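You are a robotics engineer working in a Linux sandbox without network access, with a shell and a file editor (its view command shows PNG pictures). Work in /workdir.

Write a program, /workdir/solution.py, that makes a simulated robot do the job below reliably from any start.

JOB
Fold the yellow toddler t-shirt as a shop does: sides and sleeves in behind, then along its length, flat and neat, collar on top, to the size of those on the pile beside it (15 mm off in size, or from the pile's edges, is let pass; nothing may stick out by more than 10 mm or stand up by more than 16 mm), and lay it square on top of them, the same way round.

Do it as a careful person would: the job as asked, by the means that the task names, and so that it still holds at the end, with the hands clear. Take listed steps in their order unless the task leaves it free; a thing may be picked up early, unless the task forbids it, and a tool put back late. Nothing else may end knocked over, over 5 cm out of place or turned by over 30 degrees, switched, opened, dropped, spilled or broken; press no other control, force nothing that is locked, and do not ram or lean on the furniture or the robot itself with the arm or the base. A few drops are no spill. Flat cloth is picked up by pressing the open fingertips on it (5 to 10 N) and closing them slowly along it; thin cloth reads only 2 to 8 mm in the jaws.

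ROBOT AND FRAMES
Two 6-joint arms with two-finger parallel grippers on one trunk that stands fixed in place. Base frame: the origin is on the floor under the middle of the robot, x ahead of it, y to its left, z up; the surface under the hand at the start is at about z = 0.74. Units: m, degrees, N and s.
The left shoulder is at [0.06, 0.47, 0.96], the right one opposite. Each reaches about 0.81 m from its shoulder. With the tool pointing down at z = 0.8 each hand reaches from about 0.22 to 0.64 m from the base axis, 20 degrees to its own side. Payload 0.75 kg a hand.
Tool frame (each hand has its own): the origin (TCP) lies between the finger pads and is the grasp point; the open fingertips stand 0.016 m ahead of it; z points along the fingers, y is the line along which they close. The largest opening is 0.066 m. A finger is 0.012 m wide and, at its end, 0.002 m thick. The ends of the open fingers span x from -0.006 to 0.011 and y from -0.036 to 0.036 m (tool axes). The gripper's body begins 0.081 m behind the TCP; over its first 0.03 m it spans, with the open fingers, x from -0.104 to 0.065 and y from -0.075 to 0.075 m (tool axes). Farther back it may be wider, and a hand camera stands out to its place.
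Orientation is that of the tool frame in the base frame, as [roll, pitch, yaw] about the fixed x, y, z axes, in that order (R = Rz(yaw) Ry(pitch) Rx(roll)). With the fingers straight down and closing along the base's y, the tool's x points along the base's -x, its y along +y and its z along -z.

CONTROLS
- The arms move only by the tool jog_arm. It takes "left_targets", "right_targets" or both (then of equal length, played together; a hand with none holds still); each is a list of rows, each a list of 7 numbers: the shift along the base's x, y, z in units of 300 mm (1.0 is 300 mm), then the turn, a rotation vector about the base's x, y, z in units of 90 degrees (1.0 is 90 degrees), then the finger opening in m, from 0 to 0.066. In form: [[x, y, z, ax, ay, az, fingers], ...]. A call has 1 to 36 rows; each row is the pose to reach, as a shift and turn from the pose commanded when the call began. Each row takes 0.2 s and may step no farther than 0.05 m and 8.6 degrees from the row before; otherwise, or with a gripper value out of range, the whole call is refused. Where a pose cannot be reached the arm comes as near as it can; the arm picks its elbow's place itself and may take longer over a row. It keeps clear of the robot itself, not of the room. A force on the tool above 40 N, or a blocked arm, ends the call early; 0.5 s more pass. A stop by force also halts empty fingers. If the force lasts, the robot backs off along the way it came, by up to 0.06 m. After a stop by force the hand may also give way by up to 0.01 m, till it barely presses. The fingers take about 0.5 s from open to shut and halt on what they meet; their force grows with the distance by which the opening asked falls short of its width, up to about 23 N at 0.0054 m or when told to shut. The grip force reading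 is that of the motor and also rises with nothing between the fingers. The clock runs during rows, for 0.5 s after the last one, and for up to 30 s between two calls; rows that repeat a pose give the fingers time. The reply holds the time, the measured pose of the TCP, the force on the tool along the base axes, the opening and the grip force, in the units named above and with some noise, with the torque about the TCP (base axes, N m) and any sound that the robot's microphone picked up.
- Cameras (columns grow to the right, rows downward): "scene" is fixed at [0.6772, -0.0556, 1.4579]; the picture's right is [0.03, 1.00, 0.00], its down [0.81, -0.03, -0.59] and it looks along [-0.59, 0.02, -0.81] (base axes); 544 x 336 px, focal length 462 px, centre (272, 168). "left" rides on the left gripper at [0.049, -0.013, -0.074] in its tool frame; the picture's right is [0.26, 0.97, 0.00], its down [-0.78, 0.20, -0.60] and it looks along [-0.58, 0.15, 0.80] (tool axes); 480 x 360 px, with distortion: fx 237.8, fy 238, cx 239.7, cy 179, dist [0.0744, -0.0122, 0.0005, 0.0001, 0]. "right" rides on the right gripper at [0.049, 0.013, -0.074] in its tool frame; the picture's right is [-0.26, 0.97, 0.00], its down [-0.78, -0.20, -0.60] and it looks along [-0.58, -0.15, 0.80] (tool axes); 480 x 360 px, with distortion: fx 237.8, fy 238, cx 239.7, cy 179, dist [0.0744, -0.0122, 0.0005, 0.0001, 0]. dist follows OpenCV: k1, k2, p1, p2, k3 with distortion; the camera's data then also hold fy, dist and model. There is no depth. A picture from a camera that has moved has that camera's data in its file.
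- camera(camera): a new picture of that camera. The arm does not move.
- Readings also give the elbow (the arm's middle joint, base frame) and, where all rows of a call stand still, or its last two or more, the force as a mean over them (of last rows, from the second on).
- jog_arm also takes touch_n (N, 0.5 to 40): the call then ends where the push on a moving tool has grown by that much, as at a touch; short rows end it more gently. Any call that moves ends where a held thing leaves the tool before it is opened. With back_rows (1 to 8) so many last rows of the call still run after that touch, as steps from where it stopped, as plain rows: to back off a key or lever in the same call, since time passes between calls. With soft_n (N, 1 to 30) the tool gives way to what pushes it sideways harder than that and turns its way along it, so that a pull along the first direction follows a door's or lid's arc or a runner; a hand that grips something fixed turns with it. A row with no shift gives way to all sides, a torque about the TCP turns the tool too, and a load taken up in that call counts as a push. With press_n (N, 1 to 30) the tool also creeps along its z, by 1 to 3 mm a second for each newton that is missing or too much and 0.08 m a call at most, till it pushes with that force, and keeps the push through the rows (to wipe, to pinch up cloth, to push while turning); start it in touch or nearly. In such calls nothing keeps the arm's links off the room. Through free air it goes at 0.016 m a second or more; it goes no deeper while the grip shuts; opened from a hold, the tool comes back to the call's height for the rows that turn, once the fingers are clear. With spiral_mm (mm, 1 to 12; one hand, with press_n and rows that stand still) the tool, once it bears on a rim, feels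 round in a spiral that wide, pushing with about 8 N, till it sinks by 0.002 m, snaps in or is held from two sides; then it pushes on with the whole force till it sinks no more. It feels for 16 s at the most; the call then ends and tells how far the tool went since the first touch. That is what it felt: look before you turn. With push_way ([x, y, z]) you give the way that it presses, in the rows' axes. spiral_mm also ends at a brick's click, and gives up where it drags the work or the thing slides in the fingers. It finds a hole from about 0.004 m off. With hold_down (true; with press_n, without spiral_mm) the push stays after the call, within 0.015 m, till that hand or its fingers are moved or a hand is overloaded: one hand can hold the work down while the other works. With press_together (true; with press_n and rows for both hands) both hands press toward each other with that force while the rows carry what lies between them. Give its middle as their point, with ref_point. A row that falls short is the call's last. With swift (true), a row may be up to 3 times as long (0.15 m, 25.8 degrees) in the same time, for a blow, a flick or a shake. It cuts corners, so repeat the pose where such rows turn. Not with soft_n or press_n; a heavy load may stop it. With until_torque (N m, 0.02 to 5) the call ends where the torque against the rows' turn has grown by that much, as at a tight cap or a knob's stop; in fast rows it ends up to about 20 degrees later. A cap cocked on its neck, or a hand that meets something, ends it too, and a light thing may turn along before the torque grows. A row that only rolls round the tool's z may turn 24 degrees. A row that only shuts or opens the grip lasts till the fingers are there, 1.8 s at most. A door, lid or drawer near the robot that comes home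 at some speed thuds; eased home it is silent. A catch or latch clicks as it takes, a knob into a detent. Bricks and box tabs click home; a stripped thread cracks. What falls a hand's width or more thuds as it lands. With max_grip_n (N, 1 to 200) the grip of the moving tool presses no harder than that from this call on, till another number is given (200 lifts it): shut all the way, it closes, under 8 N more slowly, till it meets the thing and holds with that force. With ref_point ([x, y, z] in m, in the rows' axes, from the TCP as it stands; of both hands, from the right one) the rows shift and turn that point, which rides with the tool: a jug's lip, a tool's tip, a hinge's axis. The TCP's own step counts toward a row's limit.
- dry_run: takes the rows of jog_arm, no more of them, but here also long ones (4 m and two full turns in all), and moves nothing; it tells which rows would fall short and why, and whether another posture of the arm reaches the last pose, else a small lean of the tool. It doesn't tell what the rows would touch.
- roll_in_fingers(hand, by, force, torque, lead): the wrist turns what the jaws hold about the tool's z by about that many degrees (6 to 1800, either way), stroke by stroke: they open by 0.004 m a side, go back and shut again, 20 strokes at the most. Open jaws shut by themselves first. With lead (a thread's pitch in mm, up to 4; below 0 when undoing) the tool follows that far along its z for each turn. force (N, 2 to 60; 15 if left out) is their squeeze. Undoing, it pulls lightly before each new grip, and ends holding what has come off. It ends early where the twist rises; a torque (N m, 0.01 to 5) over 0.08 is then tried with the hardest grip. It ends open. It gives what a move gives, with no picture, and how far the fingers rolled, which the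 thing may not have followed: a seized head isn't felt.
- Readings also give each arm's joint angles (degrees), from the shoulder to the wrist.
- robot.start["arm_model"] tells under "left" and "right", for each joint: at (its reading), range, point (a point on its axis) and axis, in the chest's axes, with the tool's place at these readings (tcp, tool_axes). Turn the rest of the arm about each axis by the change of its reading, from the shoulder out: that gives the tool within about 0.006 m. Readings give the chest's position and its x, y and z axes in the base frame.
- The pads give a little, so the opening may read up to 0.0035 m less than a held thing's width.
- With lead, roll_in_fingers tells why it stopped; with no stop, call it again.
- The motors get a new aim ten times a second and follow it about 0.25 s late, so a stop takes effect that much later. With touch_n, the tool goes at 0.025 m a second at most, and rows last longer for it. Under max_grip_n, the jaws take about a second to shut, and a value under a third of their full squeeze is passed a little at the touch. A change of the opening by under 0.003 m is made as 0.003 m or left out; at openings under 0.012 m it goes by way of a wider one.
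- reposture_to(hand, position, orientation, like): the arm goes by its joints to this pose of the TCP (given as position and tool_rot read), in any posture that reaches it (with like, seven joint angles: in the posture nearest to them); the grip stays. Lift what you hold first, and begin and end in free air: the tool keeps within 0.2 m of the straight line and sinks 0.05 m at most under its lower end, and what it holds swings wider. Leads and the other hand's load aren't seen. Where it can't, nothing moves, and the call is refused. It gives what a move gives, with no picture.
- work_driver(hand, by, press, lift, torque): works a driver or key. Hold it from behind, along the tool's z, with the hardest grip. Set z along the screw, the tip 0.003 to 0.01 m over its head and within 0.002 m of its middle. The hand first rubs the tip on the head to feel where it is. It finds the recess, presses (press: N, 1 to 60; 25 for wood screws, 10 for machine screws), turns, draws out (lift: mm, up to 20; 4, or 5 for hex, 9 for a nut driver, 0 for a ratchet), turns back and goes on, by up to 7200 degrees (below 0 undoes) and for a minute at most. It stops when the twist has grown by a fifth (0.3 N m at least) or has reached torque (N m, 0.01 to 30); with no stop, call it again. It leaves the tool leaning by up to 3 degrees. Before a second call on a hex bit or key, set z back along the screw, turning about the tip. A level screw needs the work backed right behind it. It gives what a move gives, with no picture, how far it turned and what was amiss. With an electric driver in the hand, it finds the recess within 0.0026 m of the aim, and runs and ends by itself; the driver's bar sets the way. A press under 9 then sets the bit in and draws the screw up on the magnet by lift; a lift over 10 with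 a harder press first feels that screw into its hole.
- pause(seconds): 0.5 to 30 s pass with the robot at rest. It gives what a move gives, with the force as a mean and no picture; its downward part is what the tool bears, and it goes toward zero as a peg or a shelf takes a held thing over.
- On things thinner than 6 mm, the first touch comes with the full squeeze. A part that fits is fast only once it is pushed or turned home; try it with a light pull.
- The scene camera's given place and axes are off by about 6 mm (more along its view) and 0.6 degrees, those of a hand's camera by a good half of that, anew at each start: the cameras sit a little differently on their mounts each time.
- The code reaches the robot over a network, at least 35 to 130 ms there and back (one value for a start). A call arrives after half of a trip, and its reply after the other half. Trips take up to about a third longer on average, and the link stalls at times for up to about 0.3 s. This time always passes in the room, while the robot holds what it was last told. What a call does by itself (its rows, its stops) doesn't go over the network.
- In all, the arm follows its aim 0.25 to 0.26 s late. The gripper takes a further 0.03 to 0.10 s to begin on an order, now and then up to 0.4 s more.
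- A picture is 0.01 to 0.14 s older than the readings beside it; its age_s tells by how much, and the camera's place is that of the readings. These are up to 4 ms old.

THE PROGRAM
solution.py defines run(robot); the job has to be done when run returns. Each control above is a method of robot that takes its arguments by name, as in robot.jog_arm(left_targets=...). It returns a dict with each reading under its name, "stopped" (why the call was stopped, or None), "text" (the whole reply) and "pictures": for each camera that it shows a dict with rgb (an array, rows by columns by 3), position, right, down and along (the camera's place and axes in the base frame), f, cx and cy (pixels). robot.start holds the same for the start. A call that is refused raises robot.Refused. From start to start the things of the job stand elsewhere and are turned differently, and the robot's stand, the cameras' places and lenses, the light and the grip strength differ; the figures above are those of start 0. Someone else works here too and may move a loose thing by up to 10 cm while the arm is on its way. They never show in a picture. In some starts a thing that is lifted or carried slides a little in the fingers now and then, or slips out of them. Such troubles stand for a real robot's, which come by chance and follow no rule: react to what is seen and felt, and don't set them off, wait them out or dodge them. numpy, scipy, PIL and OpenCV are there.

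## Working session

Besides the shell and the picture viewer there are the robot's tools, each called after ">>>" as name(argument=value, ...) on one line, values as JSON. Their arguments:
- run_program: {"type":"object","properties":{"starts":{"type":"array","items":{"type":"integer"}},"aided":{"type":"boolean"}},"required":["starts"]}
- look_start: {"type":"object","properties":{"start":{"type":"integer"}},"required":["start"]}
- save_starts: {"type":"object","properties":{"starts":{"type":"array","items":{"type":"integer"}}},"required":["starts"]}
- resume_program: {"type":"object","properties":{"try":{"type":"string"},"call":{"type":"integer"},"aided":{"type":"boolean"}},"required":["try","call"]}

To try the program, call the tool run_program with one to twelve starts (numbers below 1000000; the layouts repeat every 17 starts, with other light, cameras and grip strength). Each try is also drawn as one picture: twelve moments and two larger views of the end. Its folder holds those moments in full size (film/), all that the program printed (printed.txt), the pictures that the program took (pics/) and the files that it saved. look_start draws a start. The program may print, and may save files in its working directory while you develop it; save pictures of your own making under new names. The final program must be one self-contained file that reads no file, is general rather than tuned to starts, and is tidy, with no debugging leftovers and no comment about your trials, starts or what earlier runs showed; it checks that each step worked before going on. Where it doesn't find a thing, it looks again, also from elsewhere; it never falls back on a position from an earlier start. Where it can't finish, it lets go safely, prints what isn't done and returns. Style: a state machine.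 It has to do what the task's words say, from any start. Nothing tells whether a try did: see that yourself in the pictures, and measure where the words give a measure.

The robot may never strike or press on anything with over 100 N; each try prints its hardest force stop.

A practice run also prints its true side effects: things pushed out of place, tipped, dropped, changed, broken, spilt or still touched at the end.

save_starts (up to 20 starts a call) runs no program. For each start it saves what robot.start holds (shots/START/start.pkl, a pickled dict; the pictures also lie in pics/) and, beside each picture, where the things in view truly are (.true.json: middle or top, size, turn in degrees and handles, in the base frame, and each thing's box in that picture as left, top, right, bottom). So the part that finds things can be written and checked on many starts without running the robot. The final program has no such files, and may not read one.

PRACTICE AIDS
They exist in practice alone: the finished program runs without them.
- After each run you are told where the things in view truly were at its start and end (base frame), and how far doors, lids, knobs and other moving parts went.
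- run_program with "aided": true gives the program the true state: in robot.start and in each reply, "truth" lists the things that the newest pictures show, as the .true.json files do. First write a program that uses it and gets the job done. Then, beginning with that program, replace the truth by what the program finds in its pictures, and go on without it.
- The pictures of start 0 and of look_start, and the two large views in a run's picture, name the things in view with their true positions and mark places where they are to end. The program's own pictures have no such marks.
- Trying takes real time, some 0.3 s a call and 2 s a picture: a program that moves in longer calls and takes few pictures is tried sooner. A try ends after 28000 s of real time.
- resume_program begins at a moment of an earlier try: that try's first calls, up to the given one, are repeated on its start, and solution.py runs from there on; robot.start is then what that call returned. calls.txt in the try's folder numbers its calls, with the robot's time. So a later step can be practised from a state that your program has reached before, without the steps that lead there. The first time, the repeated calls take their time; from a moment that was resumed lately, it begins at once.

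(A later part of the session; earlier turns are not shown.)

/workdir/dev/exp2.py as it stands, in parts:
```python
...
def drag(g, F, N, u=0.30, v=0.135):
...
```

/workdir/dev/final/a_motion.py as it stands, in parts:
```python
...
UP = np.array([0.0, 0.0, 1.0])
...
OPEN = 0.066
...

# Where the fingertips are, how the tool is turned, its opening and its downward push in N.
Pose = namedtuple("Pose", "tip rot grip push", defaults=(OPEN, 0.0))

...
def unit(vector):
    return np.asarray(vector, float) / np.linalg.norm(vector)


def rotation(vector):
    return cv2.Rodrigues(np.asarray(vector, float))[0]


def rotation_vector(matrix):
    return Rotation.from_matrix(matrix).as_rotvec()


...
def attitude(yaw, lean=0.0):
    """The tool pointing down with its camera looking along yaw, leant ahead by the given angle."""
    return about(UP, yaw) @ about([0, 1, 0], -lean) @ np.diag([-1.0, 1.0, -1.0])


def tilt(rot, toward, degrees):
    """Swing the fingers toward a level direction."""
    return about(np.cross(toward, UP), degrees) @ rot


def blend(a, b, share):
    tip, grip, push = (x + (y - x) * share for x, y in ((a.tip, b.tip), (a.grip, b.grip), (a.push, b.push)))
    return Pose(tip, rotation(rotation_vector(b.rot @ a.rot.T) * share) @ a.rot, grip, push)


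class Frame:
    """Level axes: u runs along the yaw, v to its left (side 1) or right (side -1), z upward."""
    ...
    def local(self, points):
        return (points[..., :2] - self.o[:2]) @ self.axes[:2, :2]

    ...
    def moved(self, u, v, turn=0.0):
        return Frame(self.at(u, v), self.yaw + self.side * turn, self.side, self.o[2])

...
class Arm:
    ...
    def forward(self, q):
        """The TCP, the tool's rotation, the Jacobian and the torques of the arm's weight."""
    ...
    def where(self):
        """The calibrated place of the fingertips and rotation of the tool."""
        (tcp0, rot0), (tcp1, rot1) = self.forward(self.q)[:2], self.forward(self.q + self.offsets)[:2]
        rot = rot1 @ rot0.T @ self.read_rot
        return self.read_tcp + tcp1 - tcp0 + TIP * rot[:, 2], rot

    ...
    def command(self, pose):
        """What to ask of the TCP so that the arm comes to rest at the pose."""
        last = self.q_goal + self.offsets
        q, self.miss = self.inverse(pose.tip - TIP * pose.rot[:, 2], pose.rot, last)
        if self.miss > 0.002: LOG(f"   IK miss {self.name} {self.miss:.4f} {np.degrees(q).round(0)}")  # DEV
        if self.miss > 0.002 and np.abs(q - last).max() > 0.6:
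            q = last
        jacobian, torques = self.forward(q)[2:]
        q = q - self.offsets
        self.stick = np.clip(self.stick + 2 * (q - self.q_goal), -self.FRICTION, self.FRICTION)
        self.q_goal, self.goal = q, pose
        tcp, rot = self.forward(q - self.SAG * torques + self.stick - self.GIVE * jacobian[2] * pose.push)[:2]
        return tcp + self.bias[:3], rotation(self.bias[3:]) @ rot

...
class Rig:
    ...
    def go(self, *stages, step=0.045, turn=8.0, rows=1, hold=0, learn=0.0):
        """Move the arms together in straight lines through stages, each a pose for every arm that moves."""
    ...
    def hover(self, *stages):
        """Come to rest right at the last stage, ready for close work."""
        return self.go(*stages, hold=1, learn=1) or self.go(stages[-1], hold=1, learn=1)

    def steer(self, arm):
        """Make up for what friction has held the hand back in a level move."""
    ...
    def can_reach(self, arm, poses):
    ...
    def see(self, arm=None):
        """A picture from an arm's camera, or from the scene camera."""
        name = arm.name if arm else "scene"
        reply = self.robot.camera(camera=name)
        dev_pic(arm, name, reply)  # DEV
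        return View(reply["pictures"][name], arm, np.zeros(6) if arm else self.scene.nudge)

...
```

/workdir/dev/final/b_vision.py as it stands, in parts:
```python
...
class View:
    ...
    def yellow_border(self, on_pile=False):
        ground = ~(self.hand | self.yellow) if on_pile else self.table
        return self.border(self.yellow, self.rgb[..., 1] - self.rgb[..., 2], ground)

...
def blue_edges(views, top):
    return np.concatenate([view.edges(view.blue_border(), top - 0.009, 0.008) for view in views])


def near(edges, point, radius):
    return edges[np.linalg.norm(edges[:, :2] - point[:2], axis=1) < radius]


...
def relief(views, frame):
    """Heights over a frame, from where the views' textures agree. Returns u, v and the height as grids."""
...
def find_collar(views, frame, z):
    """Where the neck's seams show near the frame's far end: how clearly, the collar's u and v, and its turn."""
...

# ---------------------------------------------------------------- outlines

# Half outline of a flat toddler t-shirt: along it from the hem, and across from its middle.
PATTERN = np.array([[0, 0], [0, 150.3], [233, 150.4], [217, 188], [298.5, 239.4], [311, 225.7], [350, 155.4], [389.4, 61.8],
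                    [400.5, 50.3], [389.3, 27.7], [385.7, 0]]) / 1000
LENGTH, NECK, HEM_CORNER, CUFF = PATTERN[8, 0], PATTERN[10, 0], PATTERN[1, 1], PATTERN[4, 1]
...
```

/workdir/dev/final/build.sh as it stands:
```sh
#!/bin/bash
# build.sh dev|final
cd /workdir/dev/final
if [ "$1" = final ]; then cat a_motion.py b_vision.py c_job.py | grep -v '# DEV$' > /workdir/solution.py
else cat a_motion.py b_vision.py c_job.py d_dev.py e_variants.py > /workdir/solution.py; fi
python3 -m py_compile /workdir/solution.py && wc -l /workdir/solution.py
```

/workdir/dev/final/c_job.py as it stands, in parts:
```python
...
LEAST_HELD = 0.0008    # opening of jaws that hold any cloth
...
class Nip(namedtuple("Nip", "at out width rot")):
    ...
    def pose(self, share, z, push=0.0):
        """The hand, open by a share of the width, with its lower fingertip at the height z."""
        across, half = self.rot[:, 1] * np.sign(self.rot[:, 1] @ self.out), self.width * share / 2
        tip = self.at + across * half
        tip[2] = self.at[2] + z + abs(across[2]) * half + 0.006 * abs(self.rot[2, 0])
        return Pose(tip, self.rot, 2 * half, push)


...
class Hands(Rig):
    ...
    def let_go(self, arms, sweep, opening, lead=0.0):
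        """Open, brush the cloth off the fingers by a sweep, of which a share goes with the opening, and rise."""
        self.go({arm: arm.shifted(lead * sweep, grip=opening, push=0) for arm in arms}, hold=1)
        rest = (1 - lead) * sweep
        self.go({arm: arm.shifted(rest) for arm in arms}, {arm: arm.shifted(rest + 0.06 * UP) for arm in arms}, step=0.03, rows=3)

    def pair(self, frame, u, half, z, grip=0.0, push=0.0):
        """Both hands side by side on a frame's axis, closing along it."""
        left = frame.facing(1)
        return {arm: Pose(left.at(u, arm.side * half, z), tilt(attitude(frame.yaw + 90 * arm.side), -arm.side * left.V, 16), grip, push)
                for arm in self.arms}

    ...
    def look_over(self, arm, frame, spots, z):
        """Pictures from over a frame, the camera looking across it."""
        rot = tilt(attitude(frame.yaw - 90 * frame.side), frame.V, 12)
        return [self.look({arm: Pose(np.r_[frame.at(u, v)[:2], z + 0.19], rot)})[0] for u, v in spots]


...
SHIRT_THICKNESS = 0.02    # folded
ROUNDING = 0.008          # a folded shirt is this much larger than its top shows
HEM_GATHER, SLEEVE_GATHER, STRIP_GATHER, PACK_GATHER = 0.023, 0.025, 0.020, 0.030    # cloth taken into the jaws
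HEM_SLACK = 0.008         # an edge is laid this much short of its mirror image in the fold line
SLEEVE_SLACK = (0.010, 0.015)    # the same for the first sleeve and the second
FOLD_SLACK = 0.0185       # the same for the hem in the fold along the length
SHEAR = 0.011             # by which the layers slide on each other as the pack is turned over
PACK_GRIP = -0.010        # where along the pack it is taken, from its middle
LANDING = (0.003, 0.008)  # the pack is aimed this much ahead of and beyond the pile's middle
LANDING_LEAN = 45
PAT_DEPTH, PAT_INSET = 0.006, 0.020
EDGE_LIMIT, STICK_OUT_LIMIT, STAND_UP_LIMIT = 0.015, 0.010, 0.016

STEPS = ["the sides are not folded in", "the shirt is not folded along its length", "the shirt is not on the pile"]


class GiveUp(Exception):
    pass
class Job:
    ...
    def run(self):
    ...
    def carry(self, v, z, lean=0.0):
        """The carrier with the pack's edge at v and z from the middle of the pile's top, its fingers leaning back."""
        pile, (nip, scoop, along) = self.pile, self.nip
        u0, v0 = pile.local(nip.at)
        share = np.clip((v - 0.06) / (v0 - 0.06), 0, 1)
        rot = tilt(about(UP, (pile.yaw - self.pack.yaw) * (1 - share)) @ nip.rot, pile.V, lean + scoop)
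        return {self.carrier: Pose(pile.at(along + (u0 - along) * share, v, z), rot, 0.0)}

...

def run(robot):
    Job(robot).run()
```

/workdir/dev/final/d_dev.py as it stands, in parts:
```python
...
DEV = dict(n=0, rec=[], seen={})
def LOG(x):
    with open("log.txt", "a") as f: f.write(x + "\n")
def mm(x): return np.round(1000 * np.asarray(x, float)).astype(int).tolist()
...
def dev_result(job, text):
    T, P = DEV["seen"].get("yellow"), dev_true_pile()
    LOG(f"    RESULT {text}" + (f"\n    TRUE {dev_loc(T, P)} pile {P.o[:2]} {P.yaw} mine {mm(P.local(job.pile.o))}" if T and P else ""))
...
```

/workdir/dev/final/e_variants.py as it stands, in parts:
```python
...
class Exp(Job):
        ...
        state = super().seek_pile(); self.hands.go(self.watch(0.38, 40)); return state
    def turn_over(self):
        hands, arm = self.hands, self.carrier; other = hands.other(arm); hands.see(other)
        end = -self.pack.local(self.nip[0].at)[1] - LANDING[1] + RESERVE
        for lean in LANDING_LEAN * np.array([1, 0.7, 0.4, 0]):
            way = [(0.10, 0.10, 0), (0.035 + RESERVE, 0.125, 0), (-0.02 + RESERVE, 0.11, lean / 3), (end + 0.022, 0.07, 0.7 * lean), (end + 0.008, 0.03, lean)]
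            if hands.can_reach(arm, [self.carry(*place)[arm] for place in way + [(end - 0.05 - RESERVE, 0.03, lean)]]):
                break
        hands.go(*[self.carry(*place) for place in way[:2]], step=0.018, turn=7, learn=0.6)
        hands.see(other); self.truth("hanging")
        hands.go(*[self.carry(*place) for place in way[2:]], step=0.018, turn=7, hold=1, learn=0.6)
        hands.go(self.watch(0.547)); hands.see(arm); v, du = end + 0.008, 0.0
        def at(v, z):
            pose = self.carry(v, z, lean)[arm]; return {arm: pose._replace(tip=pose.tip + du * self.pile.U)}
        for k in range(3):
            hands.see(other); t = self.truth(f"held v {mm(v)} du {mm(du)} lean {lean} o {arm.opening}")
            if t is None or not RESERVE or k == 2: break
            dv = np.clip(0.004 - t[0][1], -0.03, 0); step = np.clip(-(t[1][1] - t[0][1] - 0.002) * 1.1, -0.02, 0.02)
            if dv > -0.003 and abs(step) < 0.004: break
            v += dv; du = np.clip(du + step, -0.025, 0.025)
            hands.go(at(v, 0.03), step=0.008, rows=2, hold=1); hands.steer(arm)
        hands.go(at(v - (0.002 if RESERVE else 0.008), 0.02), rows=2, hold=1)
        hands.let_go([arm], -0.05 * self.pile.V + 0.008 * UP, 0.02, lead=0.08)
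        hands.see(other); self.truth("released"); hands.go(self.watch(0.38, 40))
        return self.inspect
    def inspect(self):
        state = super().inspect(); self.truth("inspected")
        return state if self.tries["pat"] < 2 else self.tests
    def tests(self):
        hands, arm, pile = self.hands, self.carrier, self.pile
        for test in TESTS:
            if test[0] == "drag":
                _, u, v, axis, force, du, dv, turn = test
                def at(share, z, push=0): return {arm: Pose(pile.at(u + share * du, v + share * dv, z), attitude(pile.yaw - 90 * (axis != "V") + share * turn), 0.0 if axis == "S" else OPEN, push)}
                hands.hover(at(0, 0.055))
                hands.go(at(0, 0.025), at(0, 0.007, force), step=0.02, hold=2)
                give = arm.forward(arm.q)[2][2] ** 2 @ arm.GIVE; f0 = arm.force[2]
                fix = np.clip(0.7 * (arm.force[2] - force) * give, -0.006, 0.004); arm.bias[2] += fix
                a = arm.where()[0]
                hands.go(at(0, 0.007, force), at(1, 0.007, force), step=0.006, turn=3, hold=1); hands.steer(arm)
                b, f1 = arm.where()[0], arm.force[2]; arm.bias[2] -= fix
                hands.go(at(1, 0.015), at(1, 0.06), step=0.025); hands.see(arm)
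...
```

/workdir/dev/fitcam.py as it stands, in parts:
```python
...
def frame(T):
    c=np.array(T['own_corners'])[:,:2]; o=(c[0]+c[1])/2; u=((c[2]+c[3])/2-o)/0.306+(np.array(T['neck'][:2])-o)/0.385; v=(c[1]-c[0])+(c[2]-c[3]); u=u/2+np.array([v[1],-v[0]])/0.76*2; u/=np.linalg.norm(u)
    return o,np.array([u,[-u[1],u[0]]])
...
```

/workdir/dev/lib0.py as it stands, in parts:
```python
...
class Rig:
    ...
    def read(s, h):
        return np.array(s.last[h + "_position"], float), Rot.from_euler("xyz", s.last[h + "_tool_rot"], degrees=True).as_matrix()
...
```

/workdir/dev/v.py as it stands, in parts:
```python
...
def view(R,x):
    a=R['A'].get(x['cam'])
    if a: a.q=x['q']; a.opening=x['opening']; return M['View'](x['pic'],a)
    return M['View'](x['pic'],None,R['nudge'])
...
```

```bash
cd /workdir/dev/final; cp c_job.py /tmp/c_job_018.py; cp e_variants.py /tmp/e_variants_018.py; python3 - <<'E'
s=open('a_motion.py').read()
s=s.replace('''# Where the fingertips are, how the tool is turned, its opening and its downward push in N.
Pose = namedtuple("Pose", "tip rot grip push", defaults=(OPEN, 0.0))''','''# Where the fingertips are, how the tool is turned, its opening, and its downward push and level pull in N.
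Pose = namedtuple("Pose", "tip rot grip push pull", defaults=(OPEN, 0.0, 0 * UP))''')
s=s.replace('''    tip, grip, push = (x + (y - x) * share for x, y in ((a.tip, b.tip), (a.grip, b.grip), (a.push, b.push)))
    return Pose(tip, rotation(rotation_vector(b.rot @ a.rot.T) * share) @ a.rot, grip, push)''','''    mixed = Pose(*(x + (y - x) * share for x, y in zip(a, b)))
    return mixed._replace(rot=rotation(rotation_vector(b.rot @ a.rot.T) * share) @ a.rot)''')
s=s.replace('''        tcp, rot = self.forward(q - self.SAG * torques + self.stick - self.GIVE * jacobian[2] * pose.push)[:2]''','''        load = (pose.pull - pose.push * UP) @ jacobian[:3]
        tcp, rot = self.forward(q - self.SAG * torques + self.stick + self.GIVE * load)[:2]''')
open('a_motion.py','w').write(s)

s=open('c_job.py').read()
s=s.replace('''    def pair(self, frame,''','''    def drag(self, arm, start, end, push, pull):
        """Press both open fingertips on cloth and draw them from one frame to another, in which they lie along v."""
        def fingers(frame, z, *load):
            return {arm: Pose(frame.at(0, 0, z), attitude(frame.yaw), OPEN, *load)}

        self.hover(fingers(start, 0.046))
        self.go(fingers(start, 0.018), fingers(start, 0), fingers(start, 0, push), step=0.02, hold=1)
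        a, f0 = arm.where()[0], arm.force.copy()  # DEV
        if self.go(fingers(start, 0, push, pull), fingers(end, 0, push, pull), step=0.006, turn=3, hold=1):
            b, f1 = arm.where()[0], arm.force.copy()  # DEV
            self.steer(arm)
            LOG(f"    DRAG want {mm(end.o - start.o)[:2]} {end.yaw - start.yaw:.1f} got {mm(b - a)} {mm(arm.where()[0] - a)} F {f0} {f1} {arm.force}")  # DEV
        self.go(fingers(end, 0), fingers(end, 0.05), step=0.026)

    def pair(self, frame,''')
s=s.replace("0.023, 0.025, 0.020, 0.030    #","0.023, 0.025, 0.020, 0.033    #")
s=s.replace("FOLD_SLACK = 0.0185 ","FOLD_SLACK = 0.026  ").replace("PACK_GRIP = -0.010 ","PACK_GRIP = 0.002  ").replace("LANDING = (0.003, 0.008)","LANDING = (0.003, 0.009)")
s=s.replace("LANDING_LEAN = 45\n","""LANDING_LEAN = 45
RESERVE = 0.028           # the pack comes down this much short, and is then drawn taut
SMOOTHING = 0.013         # stroke that brings the upper layers back over the lower ones
FIRM, LIGHT = 15, 5       # pushes (N) under which all layers go along with the fingers, and only the upper ones
CREEP = 0.004             # the fingers go this far before all layers follow
PILE_FRICTION = 0.45
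SQUARE = 0.006
""")
a=s.index("    def turn_over(self):"); b=s.index("def run(robot):")
s=s[:a]+'''    def turn_over(self):
        """Carry the edge across the pile, so that the pack rolls over onto it, and draw it to the pile's far edge."""
        hands, arm = self.hands, self.carrier
        end = -self.pack.local(self.nip[0].at)[1] - LANDING[1]
        for lean in LANDING_LEAN * np.array([1, 0.7, 0.4, 0]):
            way = [(0.10, 0.10, 0), (RESERVE + 0.027, 0.125, 0), (RESERVE - 0.028, 0.11, lean / 3),
                   (end + RESERVE + 0.014, 0.07, 0.7 * lean), (end + RESERVE, 0.03, lean)]
            if hands.can_reach(arm, [self.carry(*place)[arm] for place in way + [(end - 0.05, 0.03, lean)]]):
                break
        end -= 0.007 * (1 - lean / LANDING_LEAN)
        hands.go(*[self.carry(*place) for place in way[:2]], step=0.018, turn=7, learn=0.6)
        if arm.opening > LEAST_HELD:
            hands.go(*[self.carry(*place) for place in way[2:]], step=0.018, turn=7, hold=1, learn=0.6)
        if arm.opening > LEAST_HELD:
            edges = blue_edges([hands.see(arm)], self.pile_top)
            u, v = self.pile.local(edges).T
            off = (v + self.size[1] / 2 - ROUNDING)[(edges[:, 2:] @ self.pile.V[:2] < -0.8) & (abs(u) < 0.07)]
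            off = off[abs(off) < 0.03]
            dev_result(self, f"held lean {lean} end {mm(end)} edge {len(off)} moved {mm(np.median(off)) if len(off) else None} o {arm.opening}")  # DEV
            if len(off) > 12 and abs(np.median(off)) > 0.004:
                self.pile = self.pile.moved(0, np.median(off))
            hands.go(self.carry(end, 0.03, lean), step=0.008, rows=2, hold=1)
            hands.steer(arm)
            hands.go(self.carry(end - 0.002, 0.02, lean), rows=2, hold=1)
        hands.let_go([arm], -0.05 * self.pile.V + 0.008 * UP, 0.02, lead=0.08)
        return self.inspect

    # ------------------------------------------------------------ neatening

    def inspect(self):
        """Measure the shirt on the pile, and choose what to put right."""
        pile, half = self.pile, self.size / 2
        spots = [(0.025, -0.09), (-0.01, -0.04), (0.05, -0.01), (-0.01, 0.03), (0.04, 0.06)]
        views = self.hands.look_over(self.carrier, pile, spots, self.pile_top)
        clarity, neck_u, neck_v, _ = find_collar(views, pile, 0.013)
        if clarity < 0.012 or math.hypot(neck_u - half[0], neck_v) > 0.08:
            dev_result(self, f"nocollar {clarity:.3f}")  # DEV
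            return self.seek_pack
        sides, fold = extents(views, pile, half)
        collar = neck_u + LENGTH - NECK - 0.002
        middles = (sides[0] - sides[1]) / 2
        turn = ((middles[1] - middles[0]) / 0.1 + (fold[0] - fold[1]) / 0.14) / 2
        shift = np.array([(collar - fold.mean()) / 2, middles.mean()])
        self.pack = pile.moved(*shift, math.degrees(turn))

        u, v, heights = relief(views, pile)
        inside = (u > 0.012 - fold.min()) & (u < neck_u - 0.015) & (v < sides[0].min() - 0.01) & (-v < sides[1].min() - 0.01)
        bumps = np.where(inside, ndi.grey_opening(np.nan_to_num(heights), 11) - SHIRT_THICKNESS, 0)

        beyond = np.r_[sides.ravel() - half[1], fold - half[0], collar - half[0]]
        size = np.array([collar + fold.mean(), sides.sum(0).mean()])
        faults = {"the shirt's size is off": abs(size - self.size).max() > EDGE_LIMIT,
                  "the shirt is not square on the pile": beyond.min() < -EDGE_LIMIT or beyond.max() > STICK_OUT_LIMIT,
                  "the shirt is not flat": bumps.max() > STAND_UP_LIMIT}
        self.undone = [fault for fault, found in faults.items() if found]
        dev_result(self, f"seen neck {mm([neck_u, neck_v])} {clarity:.3f} sides {mm(sides)} fold {mm(fold)} shift {mm(shift)} turn {math.degrees(turn):.1f} bump {mm(bumps.max())} {self.undone}")  # DEV

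        if not self.tries["pat"]:
            middle, ends = np.clip(shift[1], -0.01, 0.01), np.clip(fold, 0.075, 0.11)
            self.pats = [(PAT_INSET - np.interp(v, [-0.07, 0.07], ends[::-1]), middle + v) for v in (0.062, 0.021, -0.021, -0.062)]
            self.pats += [(u, middle + v) for u, v in PAT_SPOTS]
            return self.pat
        if abs(shift).max() + 0.06 * abs(turn) > SQUARE + 0.001 * self.tries["square"] and self.tries["square"] < 4:
            return self.square
        self.pats = []
        while bumps.max() > 0.012 and len(self.pats) < 3 and self.tries["pat"] < 4:
            k = np.unravel_index(bumps.argmax(), bumps.shape)
            self.pats.append((u[k], v[k]))
            bumps[np.hypot(u - u[k], v - v[k]) < 0.035] = 0
        return self.pat if self.pats else None

    def pat(self):
        """Press the chosen spots down lightly, keeping off the pile's rounded edges, which would shoot it aside."""
        pile, half = self.pile, self.size / 2

        def fingers(u, v, z, push):
            tip = pile.at(np.clip(u, 0.021 - half[0], half[0] - 0.03), np.clip(v, 0.026 - half[1], half[1] - 0.026), z)
            rot = tilt(attitude(pile.yaw - 90 * pile.side), -pile.U, np.clip(260 * (0.31 - tip[0]), 0, 30))
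            return {self.carrier: Pose(tip, rot, 0.0, push)}

        LOG(f"    PATS {mm(self.pats)}")  # DEV
        self.tries["pat"] += 1
        self.hands.hover(fingers(*self.pats[0], 0.065, 0))
        stroke = [(0.05, 0), (0.04, 0), (PAT_DEPTH, 2), (PAT_DEPTH, 2), (0.045, 0)]
        self.hands.go(*[fingers(*spot, *step) for spot in self.pats for step in stroke], step=0.047)
        return self.smooth_top if self.tries["pat"] == 1 else self.inspect

    def smooth_top(self):
        """Stroke the upper layers, which lagged as the pack was turned over, toward the edge that was held."""
        self.hands.see(self.carrier); dev_result(self, "patted")  # DEV
        start = Frame(self.pile.at(0.02, 0.005), self.pile.yaw - 90 * self.pile.side, z=self.pile_top + 0.009)
        self.hands.drag(self.carrier, start, start.moved(SMOOTHING, 0), LIGHT, PILE_FRICTION * LIGHT * start.U)
        return self.inspect

    def square(self):
        """Press on the shirt's middle so firmly that all layers go along, and draw it square on the pile."""
        self.tries["square"] += 1
        pack, pile = self.pack, self.pile
        u, v = pile.local(pack.o)
        heading = -pile.side * ((45 - math.degrees(math.atan2(v, u))) % 180 - 45)
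        start = Frame(pile.at(np.clip(u - 0.012, -0.03, 0.01), np.clip(v, -0.02, 0.02)), pile.yaw + heading, z=self.pile_top + 0.009)
        tips = np.array([start.at(0, sign * OPEN / 2) for sign in (1, -1)])
        moves = np.array([pile.at(*pack.local(tip), 0.009) - tip for tip in tips])
        ways = moves / np.maximum(np.linalg.norm(moves, axis=1), 0.003)[:, None]
        left, right = tips + np.clip(moves, -0.03, 0.03) + CREEP * ways
        end = Frame((left + right) / 2, start.yaw - math.degrees(math.asin(unit(left - right) @ start.U)), z=start.o[2])
        self.hands.drag(self.carrier, start, end, FIRM, PILE_FRICTION * FIRM * ways.mean(0))
        return self.inspect


'''+s[b:]
s=s.replace("PAT_DEPTH, PAT_INSET = 0.006, 0.020\n","PAT_DEPTH, PAT_INSET = 0.006, 0.020\nPAT_SPOTS = [(-0.035, -0.055), (-0.035, 0.055), (0.01, 0.06), (0.055, 0.06), (0.055, -0.058), (0.01, -0.058)]\n")
open('c_job.py','w').write(s)

s=open('b_vision.py').read()
s=s.replace('''

# ---------------------------------------------------------------- outlines
''','''

def extents(views, pile, half):
    """How far the shirt on the pile reaches from the pile's middle: to either side (v > 0 first) in its
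    fold's half and its collar's half, and with its fold on either side. Unseen edges count as flush."""
    edges = near(np.concatenate([view.edges(view.yellow_border(True), pile.o[2] + 0.012, 0.009) for view in views]), pile.o, 0.18)
    (u, v), (out_u, out_v) = (pile.local(edges) - [0, 0.002]).T, (edges[:, 2:] @ pile.axes[:2, :2]).T

    def edge(where, values, flush):
        return np.median(values[where]) if where.sum() > 3 else flush

    sides = [[edge((sign * out_v > 0.7) & (sign * v > 0.05) & (abs(u - middle) < 0.03), sign * v, half[1])
              for middle in (-0.05, 0.05)] for sign in (1, -1)]
    fold = [edge((out_u < -0.7) & (u < -0.05) & (abs(v - middle) < 0.015), -u, half[0]) for middle in (0.07, -0.07)]
    return np.array(sides), np.array(fold)


# ---------------------------------------------------------------- outlines
''')
open('b_vision.py','w').write(s)
open('e_variants.py','w').write('''Exp = Job
OFF = {8: (0.015, 0.009), 9: (-0.009, 0.009), 10: (0.003, -0.003), 11: (0.003, 0.021)}
VARIANTS = [dict(SHEAR=(0.009, 0.013)[k % 2], RESERVE=(0.028, 0.038)[k // 2 % 2], FIRM=(15, 10, 15)[k // 4], LANDING=OFF.get(k, (0.003, 0.009)), SQUARE=0.004) for k in range(12)]
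''')
E
./build.sh dev; for s in 1836 2000; do timeout 500 python3 /workdir/dev/mock2.py $s > /tmp/m$s.txt 2>&1 & done; wait; tail -n 3 /tmp/m1836.txt /tmp/m2000.txt; for s in 1836 2000; do grep "RESULT\|DRAG\|IK miss\|Traceback" /tmp/mock/start$s/log.txt | cut -c1-220; done; grep -A1 "square.drag" /tmp/mock/start2000/log.txt | grep tip | cut -c1-200 | head
```

```text
1410 /workdir/solution.py
==> /tmp/m1836.txt <==
The shirt lies folded on the pile.
done, sim time 246.0 unused []

==> /tmp/m2000.txt <==
The shirt lies folded on the pile.
done, sim time 296.2 unused []
    RESULT held lean 45.0 end -57 edge 97 moved -1 o 0.002
    RESULT seen neck [86, 11] 0.039 sides [[88, 88], [93, 93]] fold [95, 86] shift [4, -2] turn 1.8 bump 0 []
    RESULT patted
    DRAG want [-1, -13] 0.0 got [0, -18, 2] [10, -13, 2] F [-0.1 -0.3  0.4] [-0.1 -0.3  0.4] [-0.1 -0.3  0.4]
    RESULT seen neck [86, 11] 0.039 sides [[88, 88], [93, 93]] fold [95, 86] shift [4, -2] turn 1.8 bump 0 []
    DRAG want [-7, 5] -1.8 got [-12, 12, 5] [4, 6, 5] F [-0.1 -0.3  0.4] [-0.1 -0.3  0.4] [-0.1 -0.3  0.4]
    RESULT seen neck [86, 11] 0.039 sides [[88, 89], [93, 93]] fold [95, 86] shift [4, -2] turn 1.9 bump 0 []
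    DRAG want [-7, 5] -1.9 got [-12, 12, 5] [4, 6, 5] F [-0.1 -0.3  0.4] [-0.1 -0.3  0.4] [-0.1 -0.3  0.4]
    RESULT seen neck [86, 11] 0.039 sides [[88, 89], [93, 93]] fold [95, 86] shift [4, -2] turn 1.8 bump 0 []
    DRAG want [-7, 5] -1.8 got [-12, 12, 5] [4, 6, 5] F [-0.1 -0.3  0.4] [-0.1 -0.3  0.4] [-0.1 -0.3  0.4]
    RESULT seen neck [86, 11] 0.039 sides [[88, 89], [93, 93]] fold [95, 86] shift [4, -2] turn 1.8 bump 0 []
    RESULT held lean 45.0 end -56 edge 89 moved -2 o 0.002
    RESULT seen neck [86, 11] 0.039 sides [[88, 89], [93, 93]] fold [95, 86] shift [4, -2] turn 1.9 bump 0 []
    RESULT patted
    DRAG want [-6, -11] 0.0 got [-4, -18, 9] [4, -12, 9] F [0.5 0.8 0.7] [0.5 0.8 0.7] [0.5 0.8 0.7]
    RESULT seen neck [86, 11] 0.039 sides [[89, 89], [93, 92]] fold [95, 86] shift [4, -2] turn 2.0 bump 0 []
    DRAG want [-5, 7] -2.0 got [-7, 14, 7] [8, 7, 6] F [0.5 0.8 0.7] [0.5 0.8 0.7] [0.5 0.8 0.7]
    RESULT seen neck [86, 11] 0.039 sides [[89, 89], [93, 93]] fold [95, 86] shift [4, -2] turn 1.9 bump 0 []
    DRAG want [-5, 7] -1.9 got [-7, 14, 7] [8, 7, 6] F [0.5 0.8 0.7] [0.5 0.8 0.7] [0.5 0.8 0.7]
    RESULT seen neck [86, 11] 0.039 sides [[89, 89], [93, 93]] fold [95, 86] shift [4, -2] turn 1.8 bump 0 []
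    DRAG want [-5, 8] -1.8 got [-6, 14, 7] [8, 7, 6] F [0.5 0.8 0.7] [0.5 0.8 0.7] [0.5 0.8 0.7]
    RESULT seen neck [86, 11] 0.039 sides [[89, 89], [93, 93]] fold [95, 86] shift [4, -2] turn 1.9 bump 0 []
    r tip=[0.4672, -0.4958, 0.8347] err=[-4.8, -0.0, -0.3] rerr=[-0.7, 1.4, 0.6] F=[0.5, 0.8, 0.7] o=0.066 g=0.0 q=[-3, 21, 103, -1, 57, 49]
    r tip=[0.4588, -0.4949, 0.7725] err=[-13.2, 0.8, -16.5] rerr=[0.2, 2.8, -0.0] F=[0.5, 0.8, 0.7] o=0.066 g=0.0 q=[-4, 28, 106, 0, 49, 49]
    r tip=[0.452, -0.4813, 0.7791] err=[-15.3, 7.1, -9.9] rerr=[0.7, 2.7, -0.5] F=[0.5, 0.8, 0.7] o=0.066 g=0.0 q=[-2, 26, 108, 1, 49, 52]
    r tip=[0.4672, -0.4883, 0.7785] err=[-0.1, 0.1, -10.5] rerr=[0.7, 2.8, 0.0] F=[0.5, 0.8, 0.7] o=0.066 g=0.0 q=[-3, 28, 104, 1, 51, 51]
    r tip=[0.4745, -0.4887, 0.8487] err=[7.2, -0.3, 9.7] rerr=[-0.0, -1.6, -0.6] F=[0.5, 0.8, 0.7] o=0.066 g=0.0 q=[-3, 19, 103, 0, 56, 53]
    r tip=[0.4718, -0.4958, 0.8346] err=[-0.1, 0.0, -0.4] rerr=[0.0, 0.0, -0.0] F=[0.5, 0.8, 0.7] o=0.066 g=0.0 q=[-4, 21, 103, 0, 56, 50]
    r tip=[0.4589, -0.495, 0.7729] err=[-13.1, 0.8, -16.1] rerr=[0.2, 2.7, -0.0] F=[0.5, 0.8, 0.7] o=0.066 g=0.0 q=[-4, 28, 106, 0, 49, 50]
    r tip=[0.4523, -0.4812, 0.7796] err=[-15.0, 7.1, -9.4] rerr=[0.7, 2.7, -0.5] F=[0.5, 0.8, 0.7] o=0.066 g=0.0 q=[-2, 26, 108, 1, 49, 54]
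    r tip=[0.4672, -0.4883, 0.779] err=[-0.1, 0.1, -10.0] rerr=[0.7, 2.7, 0.0] F=[0.5, 0.8, 0.7] o=0.066 g=0.0 q=[-3, 28, 104, 1, 51, 52]
    r tip=[0.4747, -0.4887, 0.8491] err=[7.4, -0.4, 10.1] rerr=[-0.0, -1.7, -0.6] F=[0.5, 0.8, 0.7] o=0.066 g=0.0 q=[-3, 19, 103, 0, 56, 54]
```

>>> run_program(starts=[1836,1859,1878,1898,1918,1928,1942,1960,1982,2002,2022,2026], aided=true)

```text
start 1836: the program ran to its end; ended at 222 s after 164 calls; force stops 0; side effects: none; picture: runs/019_start1836/film.png
truly, at the start (base frame, m): yellow toddler t-shirt middle [0.416, 0.019, 0.742], its own corners (two of the hem, then the upper outer ends) [[0.245, -0.169, 0.742], [0.185, 0.126, 0.743], [0.469, 0.265, 0.743], [0.56, -0.187, 0.743]], the middle of its top edge [0.592, 0.055, 0.742], 100% lying open; folded blue t-shirt middle [0.438, -0.461, 0.77], turned -94.0 degrees; folded green t-shirt middle [0.443, -0.468, 0.75], turned -96.0 degrees
truly, at the end (base frame, m): yellow toddler t-shirt middle [0.423, -0.458, 0.791], its own corners (two of the hem, then the upper outer ends) [[0.516, -0.42, 0.79], [0.509, -0.498, 0.79], [0.451, -0.407, 0.794], [0.442, -0.502, 0.789]], the middle of its top edge [0.52, -0.461, 0.788], 29% lying open; folded blue t-shirt middle [0.443, -0.461, 0.77], turned -94.0 degrees; folded green t-shirt middle [0.444, -0.468, 0.75], turned -96.0 degrees
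The shirt lies folded on the pile.

start 1859: the program ran to its end; ended at 216 s after 168 calls; force stops 0; side effects: none; picture: runs/019_start1859/film.png
truly, at the start (base frame, m): yellow toddler t-shirt middle [0.458, 0.035, 0.742], its own corners (two of the hem, then the upper outer ends) [[0.218, -0.048, 0.742], [0.308, 0.239, 0.743], [0.624, 0.224, 0.743], [0.487, -0.215, 0.743]], the middle of its top edge [0.631, -0.019, 0.742], 100% lying open; folded blue t-shirt middle [0.516, -0.366, 0.77], turned -107.0 degrees; folded green t-shirt middle [0.516, -0.375, 0.75], turned -110.0 degrees
truly, at the end (base frame, m): yellow toddler t-shirt middle [0.506, -0.361, 0.791], its own corners (two of the hem, then the upper outer ends) [[0.617, -0.349, 0.79], [0.586, -0.404, 0.79], [0.535, -0.321, 0.794], [0.512, -0.409, 0.789]], the middle of its top edge [0.594, -0.391, 0.79], 27% lying open; folded blue t-shirt middle [0.516, -0.366, 0.77], turned -107.0 degrees; folded green t-shirt middle [0.516, -0.375, 0.75], turned -110.0 degrees
The shirt lies folded on the pile.

start 1878: the program ran to its end; ended at 299 s after 223 calls; force stops 0; side effects: wj tee is still touched; picture: runs/019_start1878/film.png
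truly, at the start (base frame, m): yellow toddler t-shirt middle [0.421, 0.048, 0.742], its own corners (two of the hem, then the upper outer ends) [[0.266, -0.153, 0.742], [0.182, 0.136, 0.743], [0.453, 0.298, 0.743], [0.582, -0.145, 0.743]], the middle of its top edge [0.594, 0.099, 0.742], 100% lying open; folded blue t-shirt middle [0.298, -0.39, 0.77], turned -118.0 degrees; folded green t-shirt middle [0.295, -0.398, 0.75], turned -121.0 degrees
truly, at the end (base frame, m): yellow toddler t-shirt middle [0.285, -0.39, 0.792], its own corners (two of the hem, then the upper outer ends) [[0.39, -0.401, 0.789], [0.354, -0.443, 0.795], [0.327, -0.36, 0.794], [0.29, -0.44, 0.791]], the middle of its top edge [0.367, -0.435, 0.786], 27% lying open; folded blue t-shirt middle [0.298, -0.39, 0.77], turned -118.0 degrees; folded green t-shirt middle [0.295, -0.398, 0.75], turned -121.0 degrees
The shirt lies folded on the pile.

start 1898: the program ran to its end; ended at 301 s after 224 calls; force stops 0; side effects: none; picture: runs/019_start1898/film.png
truly, at the start (base frame, m): yellow toddler t-shirt middle [0.486, -0.068, 0.742], its own corners (two of the hem, then the upper outer ends) [[0.288, -0.227, 0.742], [0.274, 0.074, 0.743], [0.577, 0.167, 0.743], [0.597, -0.293, 0.743]], the middle of its top edge [0.666, -0.06, 0.742], 100% lying open; folded blue t-shirt middle [0.48, -0.498, 0.77], turned -118.0 degrees; folded green t-shirt middle [0.478, -0.506, 0.75], turned -120.0 degrees
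truly, at the end (base frame, m): yellow toddler t-shirt middle [0.476, -0.453, 0.78], its own corners (two of the hem, then the upper outer ends) [[0.562, -0.453, 0.749], [0.481, -0.566, 0.797], [0.51, -0.388, 0.759], [0.552, -0.439, 0.761]], the middle of its top edge [0.588, -0.43, 0.753], 31% lying open; folded blue t-shirt middle [0.471, -0.518, 0.77], turned -116.0 degrees; folded green t-shirt middle [0.475, -0.513, 0.75], turned -119.0 degrees
Not done: the shirt's size is off; the shirt is not square on the pile.

start 1918: the program ran to its end; ended at 241 s after 177 calls; force stops 0; side effects: none; picture: runs/019_start1918/film.png
truly, at the start (base frame, m): yellow toddler t-shirt middle [0.496, 0.034, 0.742], its own corners (two of the hem, then the upper outer ends) [[0.255, -0.047, 0.742], [0.348, 0.24, 0.742], [0.664, 0.222, 0.743], [0.522, -0.217, 0.743]], the middle of its top edge [0.668, -0.022, 0.742], 100% lying open; folded blue t-shirt middle [0.518, -0.357, 0.77], turned -91.0 degrees; folded green t-shirt middle [0.524, -0.364, 0.75], turned -93.0 degrees
truly, at the end (base frame, m): yellow toddler t-shirt middle [0.507, -0.356, 0.791], its own corners (two of the hem, then the upper outer ends) [[0.602, -0.325, 0.789], [0.593, -0.38, 0.792], [0.535, -0.316, 0.794], [0.535, -0.395, 0.79]], the middle of its top edge [0.596, -0.363, 0.788], 27% lying open; folded blue t-shirt middle [0.518, -0.358, 0.77], turned -91.0 degrees; folded green t-shirt middle [0.524, -0.364, 0.75], turned -93.0 degrees
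The shirt lies folded on the pile.

start 1928: the program ran to its end; ended at 213 s after 165 calls; force stops 0; side effects: none; picture: runs/019_start1928/film.png
truly, at the start (base frame, m): yellow toddler t-shirt middle [0.411, 0.018, 0.742], its own corners (two of the hem, then the upper outer ends) [[0.202, -0.127, 0.742], [0.21, 0.174, 0.742], [0.518, 0.245, 0.743], [0.506, -0.215, 0.743]], the middle of its top edge [0.591, 0.013, 0.742], 100% lying open; folded blue t-shirt middle [0.337, -0.364, 0.77], turned -73.0 degrees; folded green t-shirt middle [0.345, -0.364, 0.75], turned -75.0 degrees
truly, at the end (base frame, m): yellow toddler t-shirt middle [0.325, -0.367, 0.791], its own corners (two of the hem, then the upper outer ends) [[0.396, -0.309, 0.79], [0.423, -0.356, 0.791], [0.344, -0.317, 0.793], [0.367, -0.396, 0.79]], the middle of its top edge [0.416, -0.343, 0.788], 28% lying open; folded blue t-shirt middle [0.338, -0.364, 0.77], turned -73.0 degrees; folded green t-shirt middle [0.345, -0.365, 0.75], turned -75.0 degrees
The shirt lies folded on the pile.

start 1942: the program ran to its end; ended at 227 s after 181 calls; force stops 0; side effects: none; picture: runs/019_start1942/film.png
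truly, at the start (base frame, m): yellow toddler t-shirt middle [0.423, -0.011, 0.742], its own corners (two of the hem, then the upper outer ends) [[0.243, -0.191, 0.742], [0.198, 0.107, 0.742], [0.488, 0.231, 0.743], [0.557, -0.224, 0.743]], the middle of its top edge [0.601, 0.016, 0.742], 100% lying open; folded blue t-shirt middle [0.375, -0.401, 0.77], turned -79.0 degrees
truly, at the end (base frame, m): yellow toddler t-shirt middle [0.36, -0.401, 0.791], its own corners (two of the hem, then the upper outer ends) [[0.438, -0.331, 0.789], [0.45, -0.416, 0.787], [0.383, -0.357, 0.791], [0.393, -0.421, 0.789]], the middle of its top edge [0.457, -0.388, 0.782], 29% lying open; folded blue t-shirt middle [0.375, -0.402, 0.77], turned -79.0 degrees; folded green t-shirt middle [0.382, -0.403, 0.75], turned -82.0 degrees
The shirt lies folded on the pile.

start 1960: the program ran to its end; ended at 373 s after 298 calls; force stops 0; side effects: none; picture: runs/019_start1960/film.png
truly, at the start (base frame, m): yellow toddler t-shirt middle [0.424, -0.089, 0.742], its own corners (two of the hem, then the upper outer ends) [[0.198, -0.207, 0.742], [0.244, 0.091, 0.742], [0.558, 0.124, 0.743], [0.489, -0.332, 0.743]], the middle of its top edge [0.602, -0.116, 0.742], 100% lying open; folded blue t-shirt middle [0.434, -0.456, 0.77], turned -96.0 degrees; folded green t-shirt middle [0.438, -0.463, 0.75], turned -98.0 degrees
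truly, at the end (base frame, m): yellow toddler t-shirt middle [0.421, -0.456, 0.791], its own corners (two of the hem, then the upper outer ends) [[0.513, -0.421, 0.79], [0.506, -0.507, 0.785], [0.445, -0.425, 0.79], [0.447, -0.491, 0.788]], the middle of its top edge [0.514, -0.46, 0.785], 29% lying open; folded blue t-shirt middle [0.434, -0.459, 0.77], turned -96.0 degrees; folded green t-shirt middle [0.438, -0.464, 0.75], turned -99.0 degrees
The shirt lies folded on the pile.

start 1982: the program ran to its end; ended at 249 s after 199 calls; force stops 0; side effects: none; picture: runs/019_start1982/film.png
truly, at the start (base frame, m): yellow toddler t-shirt middle [0.464, -0.062, 0.742], its own corners (two of the hem, then the upper outer ends) [[0.266, -0.222, 0.742], [0.252, 0.079, 0.742], [0.554, 0.173, 0.743], [0.576, -0.287, 0.743]], the middle of its top edge [0.644, -0.053, 0.742], 100% lying open; folded blue t-shirt middle [0.456, -0.434, 0.77], turned -112.0 degrees; folded green t-shirt middle [0.455, -0.443, 0.75], turned -114.0 degrees
truly, at the end (base frame, m): yellow toddler t-shirt middle [0.448, -0.434, 0.791], its own corners (two of the hem, then the upper outer ends) [[0.559, -0.428, 0.791], [0.528, -0.494, 0.793], [0.483, -0.402, 0.793], [0.463, -0.485, 0.792]], the middle of its top edge [0.529, -0.468, 0.798], 27% lying open; folded blue t-shirt middle [0.456, -0.434, 0.77], turned -112.0 degrees; folded green t-shirt middle [0.455, -0.443, 0.75], turned -115.0 degrees
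The shirt lies folded on the pile.

start 2002: the program ran to its end; ended at 275 s after 213 calls; force stops 0; side effects: none; picture: runs/019_start2002/film.png
truly, at the start (base frame, m): yellow toddler t-shirt middle [0.441, 0.047, 0.742], its own corners (two of the hem, then the upper outer ends) [[0.241, -0.11, 0.742], [0.231, 0.191, 0.742], [0.535, 0.28, 0.743], [0.549, -0.18, 0.743]], the middle of its top edge [0.621, 0.053, 0.742], 100% lying open; folded blue t-shirt middle [0.473, -0.401, 0.77], turned -77.0 degrees; folded green t-shirt middle [0.481, -0.403, 0.75], turned -80.0 degrees
truly, at the end (base frame, m): yellow toddler t-shirt middle [0.456, -0.407, 0.791], its own corners (two of the hem, then the upper outer ends) [[0.536, -0.347, 0.79], [0.543, -0.422, 0.794], [0.474, -0.353, 0.796], [0.48, -0.433, 0.787]], the middle of its top edge [0.553, -0.384, 0.783], 29% lying open; folded blue t-shirt middle [0.474, -0.401, 0.77], turned -77.0 degrees; folded green t-shirt middle [0.481, -0.403, 0.75], turned -80.0 degrees
Not done: the shirt is not square on the pile.

start 2022: the program ran to its end; ended at 223 s after 166 calls; force stops 0; side effects: none; picture: runs/019_start2022/film.png
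truly, at the start (base frame, m): yellow toddler t-shirt middle [0.472, -0.039, 0.742], its own corners (two of the hem, then the upper outer ends) [[0.272, -0.196, 0.742], [0.262, 0.104, 0.743], [0.565, 0.195, 0.743], [0.581, -0.265, 0.743]], the middle of its top edge [0.652, -0.033, 0.742], 100% lying open
truly, at the end (base frame, m): yellow toddler t-shirt middle [0.395, -0.433, 0.791], its own corners (two of the hem, then the upper outer ends) [[0.494, -0.402, 0.789], [0.471, -0.468, 0.79], [0.423, -0.401, 0.792], [0.423, -0.473, 0.79]], the middle of its top edge [0.491, -0.457, 0.783], 30% lying open; folded blue t-shirt middle [0.413, -0.446, 0.77], turned -100.0 degrees; folded green t-shirt middle [0.416, -0.451, 0.75], turned -103.0 degrees
The shirt lies folded on the pile.

start 2026: the program ran to its end; ended at 233 s after 183 calls; force stops 0; side effects: none; picture: runs/019_start2026/film.png
truly, at the start (base frame, m): yellow toddler t-shirt middle [0.436, 0.039, 0.742], its own corners (two of the hem, then the upper outer ends) [[0.209, -0.076, 0.742], [0.258, 0.221, 0.742], [0.573, 0.25, 0.743], [0.498, -0.204, 0.743]], the middle of its top edge [0.613, 0.01, 0.742], 100% lying open; folded blue t-shirt middle [0.5, -0.384, 0.77], turned -70.0 degrees; folded green t-shirt middle [0.508, -0.385, 0.75], turned -73.0 degrees
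truly, at the end (base frame, m): yellow toddler t-shirt middle [0.485, -0.391, 0.791], its own corners (two of the hem, then the upper outer ends) [[0.559, -0.325, 0.792], [0.566, -0.384, 0.797], [0.508, -0.338, 0.794], [0.521, -0.421, 0.79]], the middle of its top edge [0.579, -0.361, 0.784], 28% lying open; folded blue t-shirt middle [0.501, -0.384, 0.77], turned -70.0 degrees; folded green t-shirt middle [0.508, -0.385, 0.75], turned -73.0 degrees
The shirt lies folded on the pile.
```

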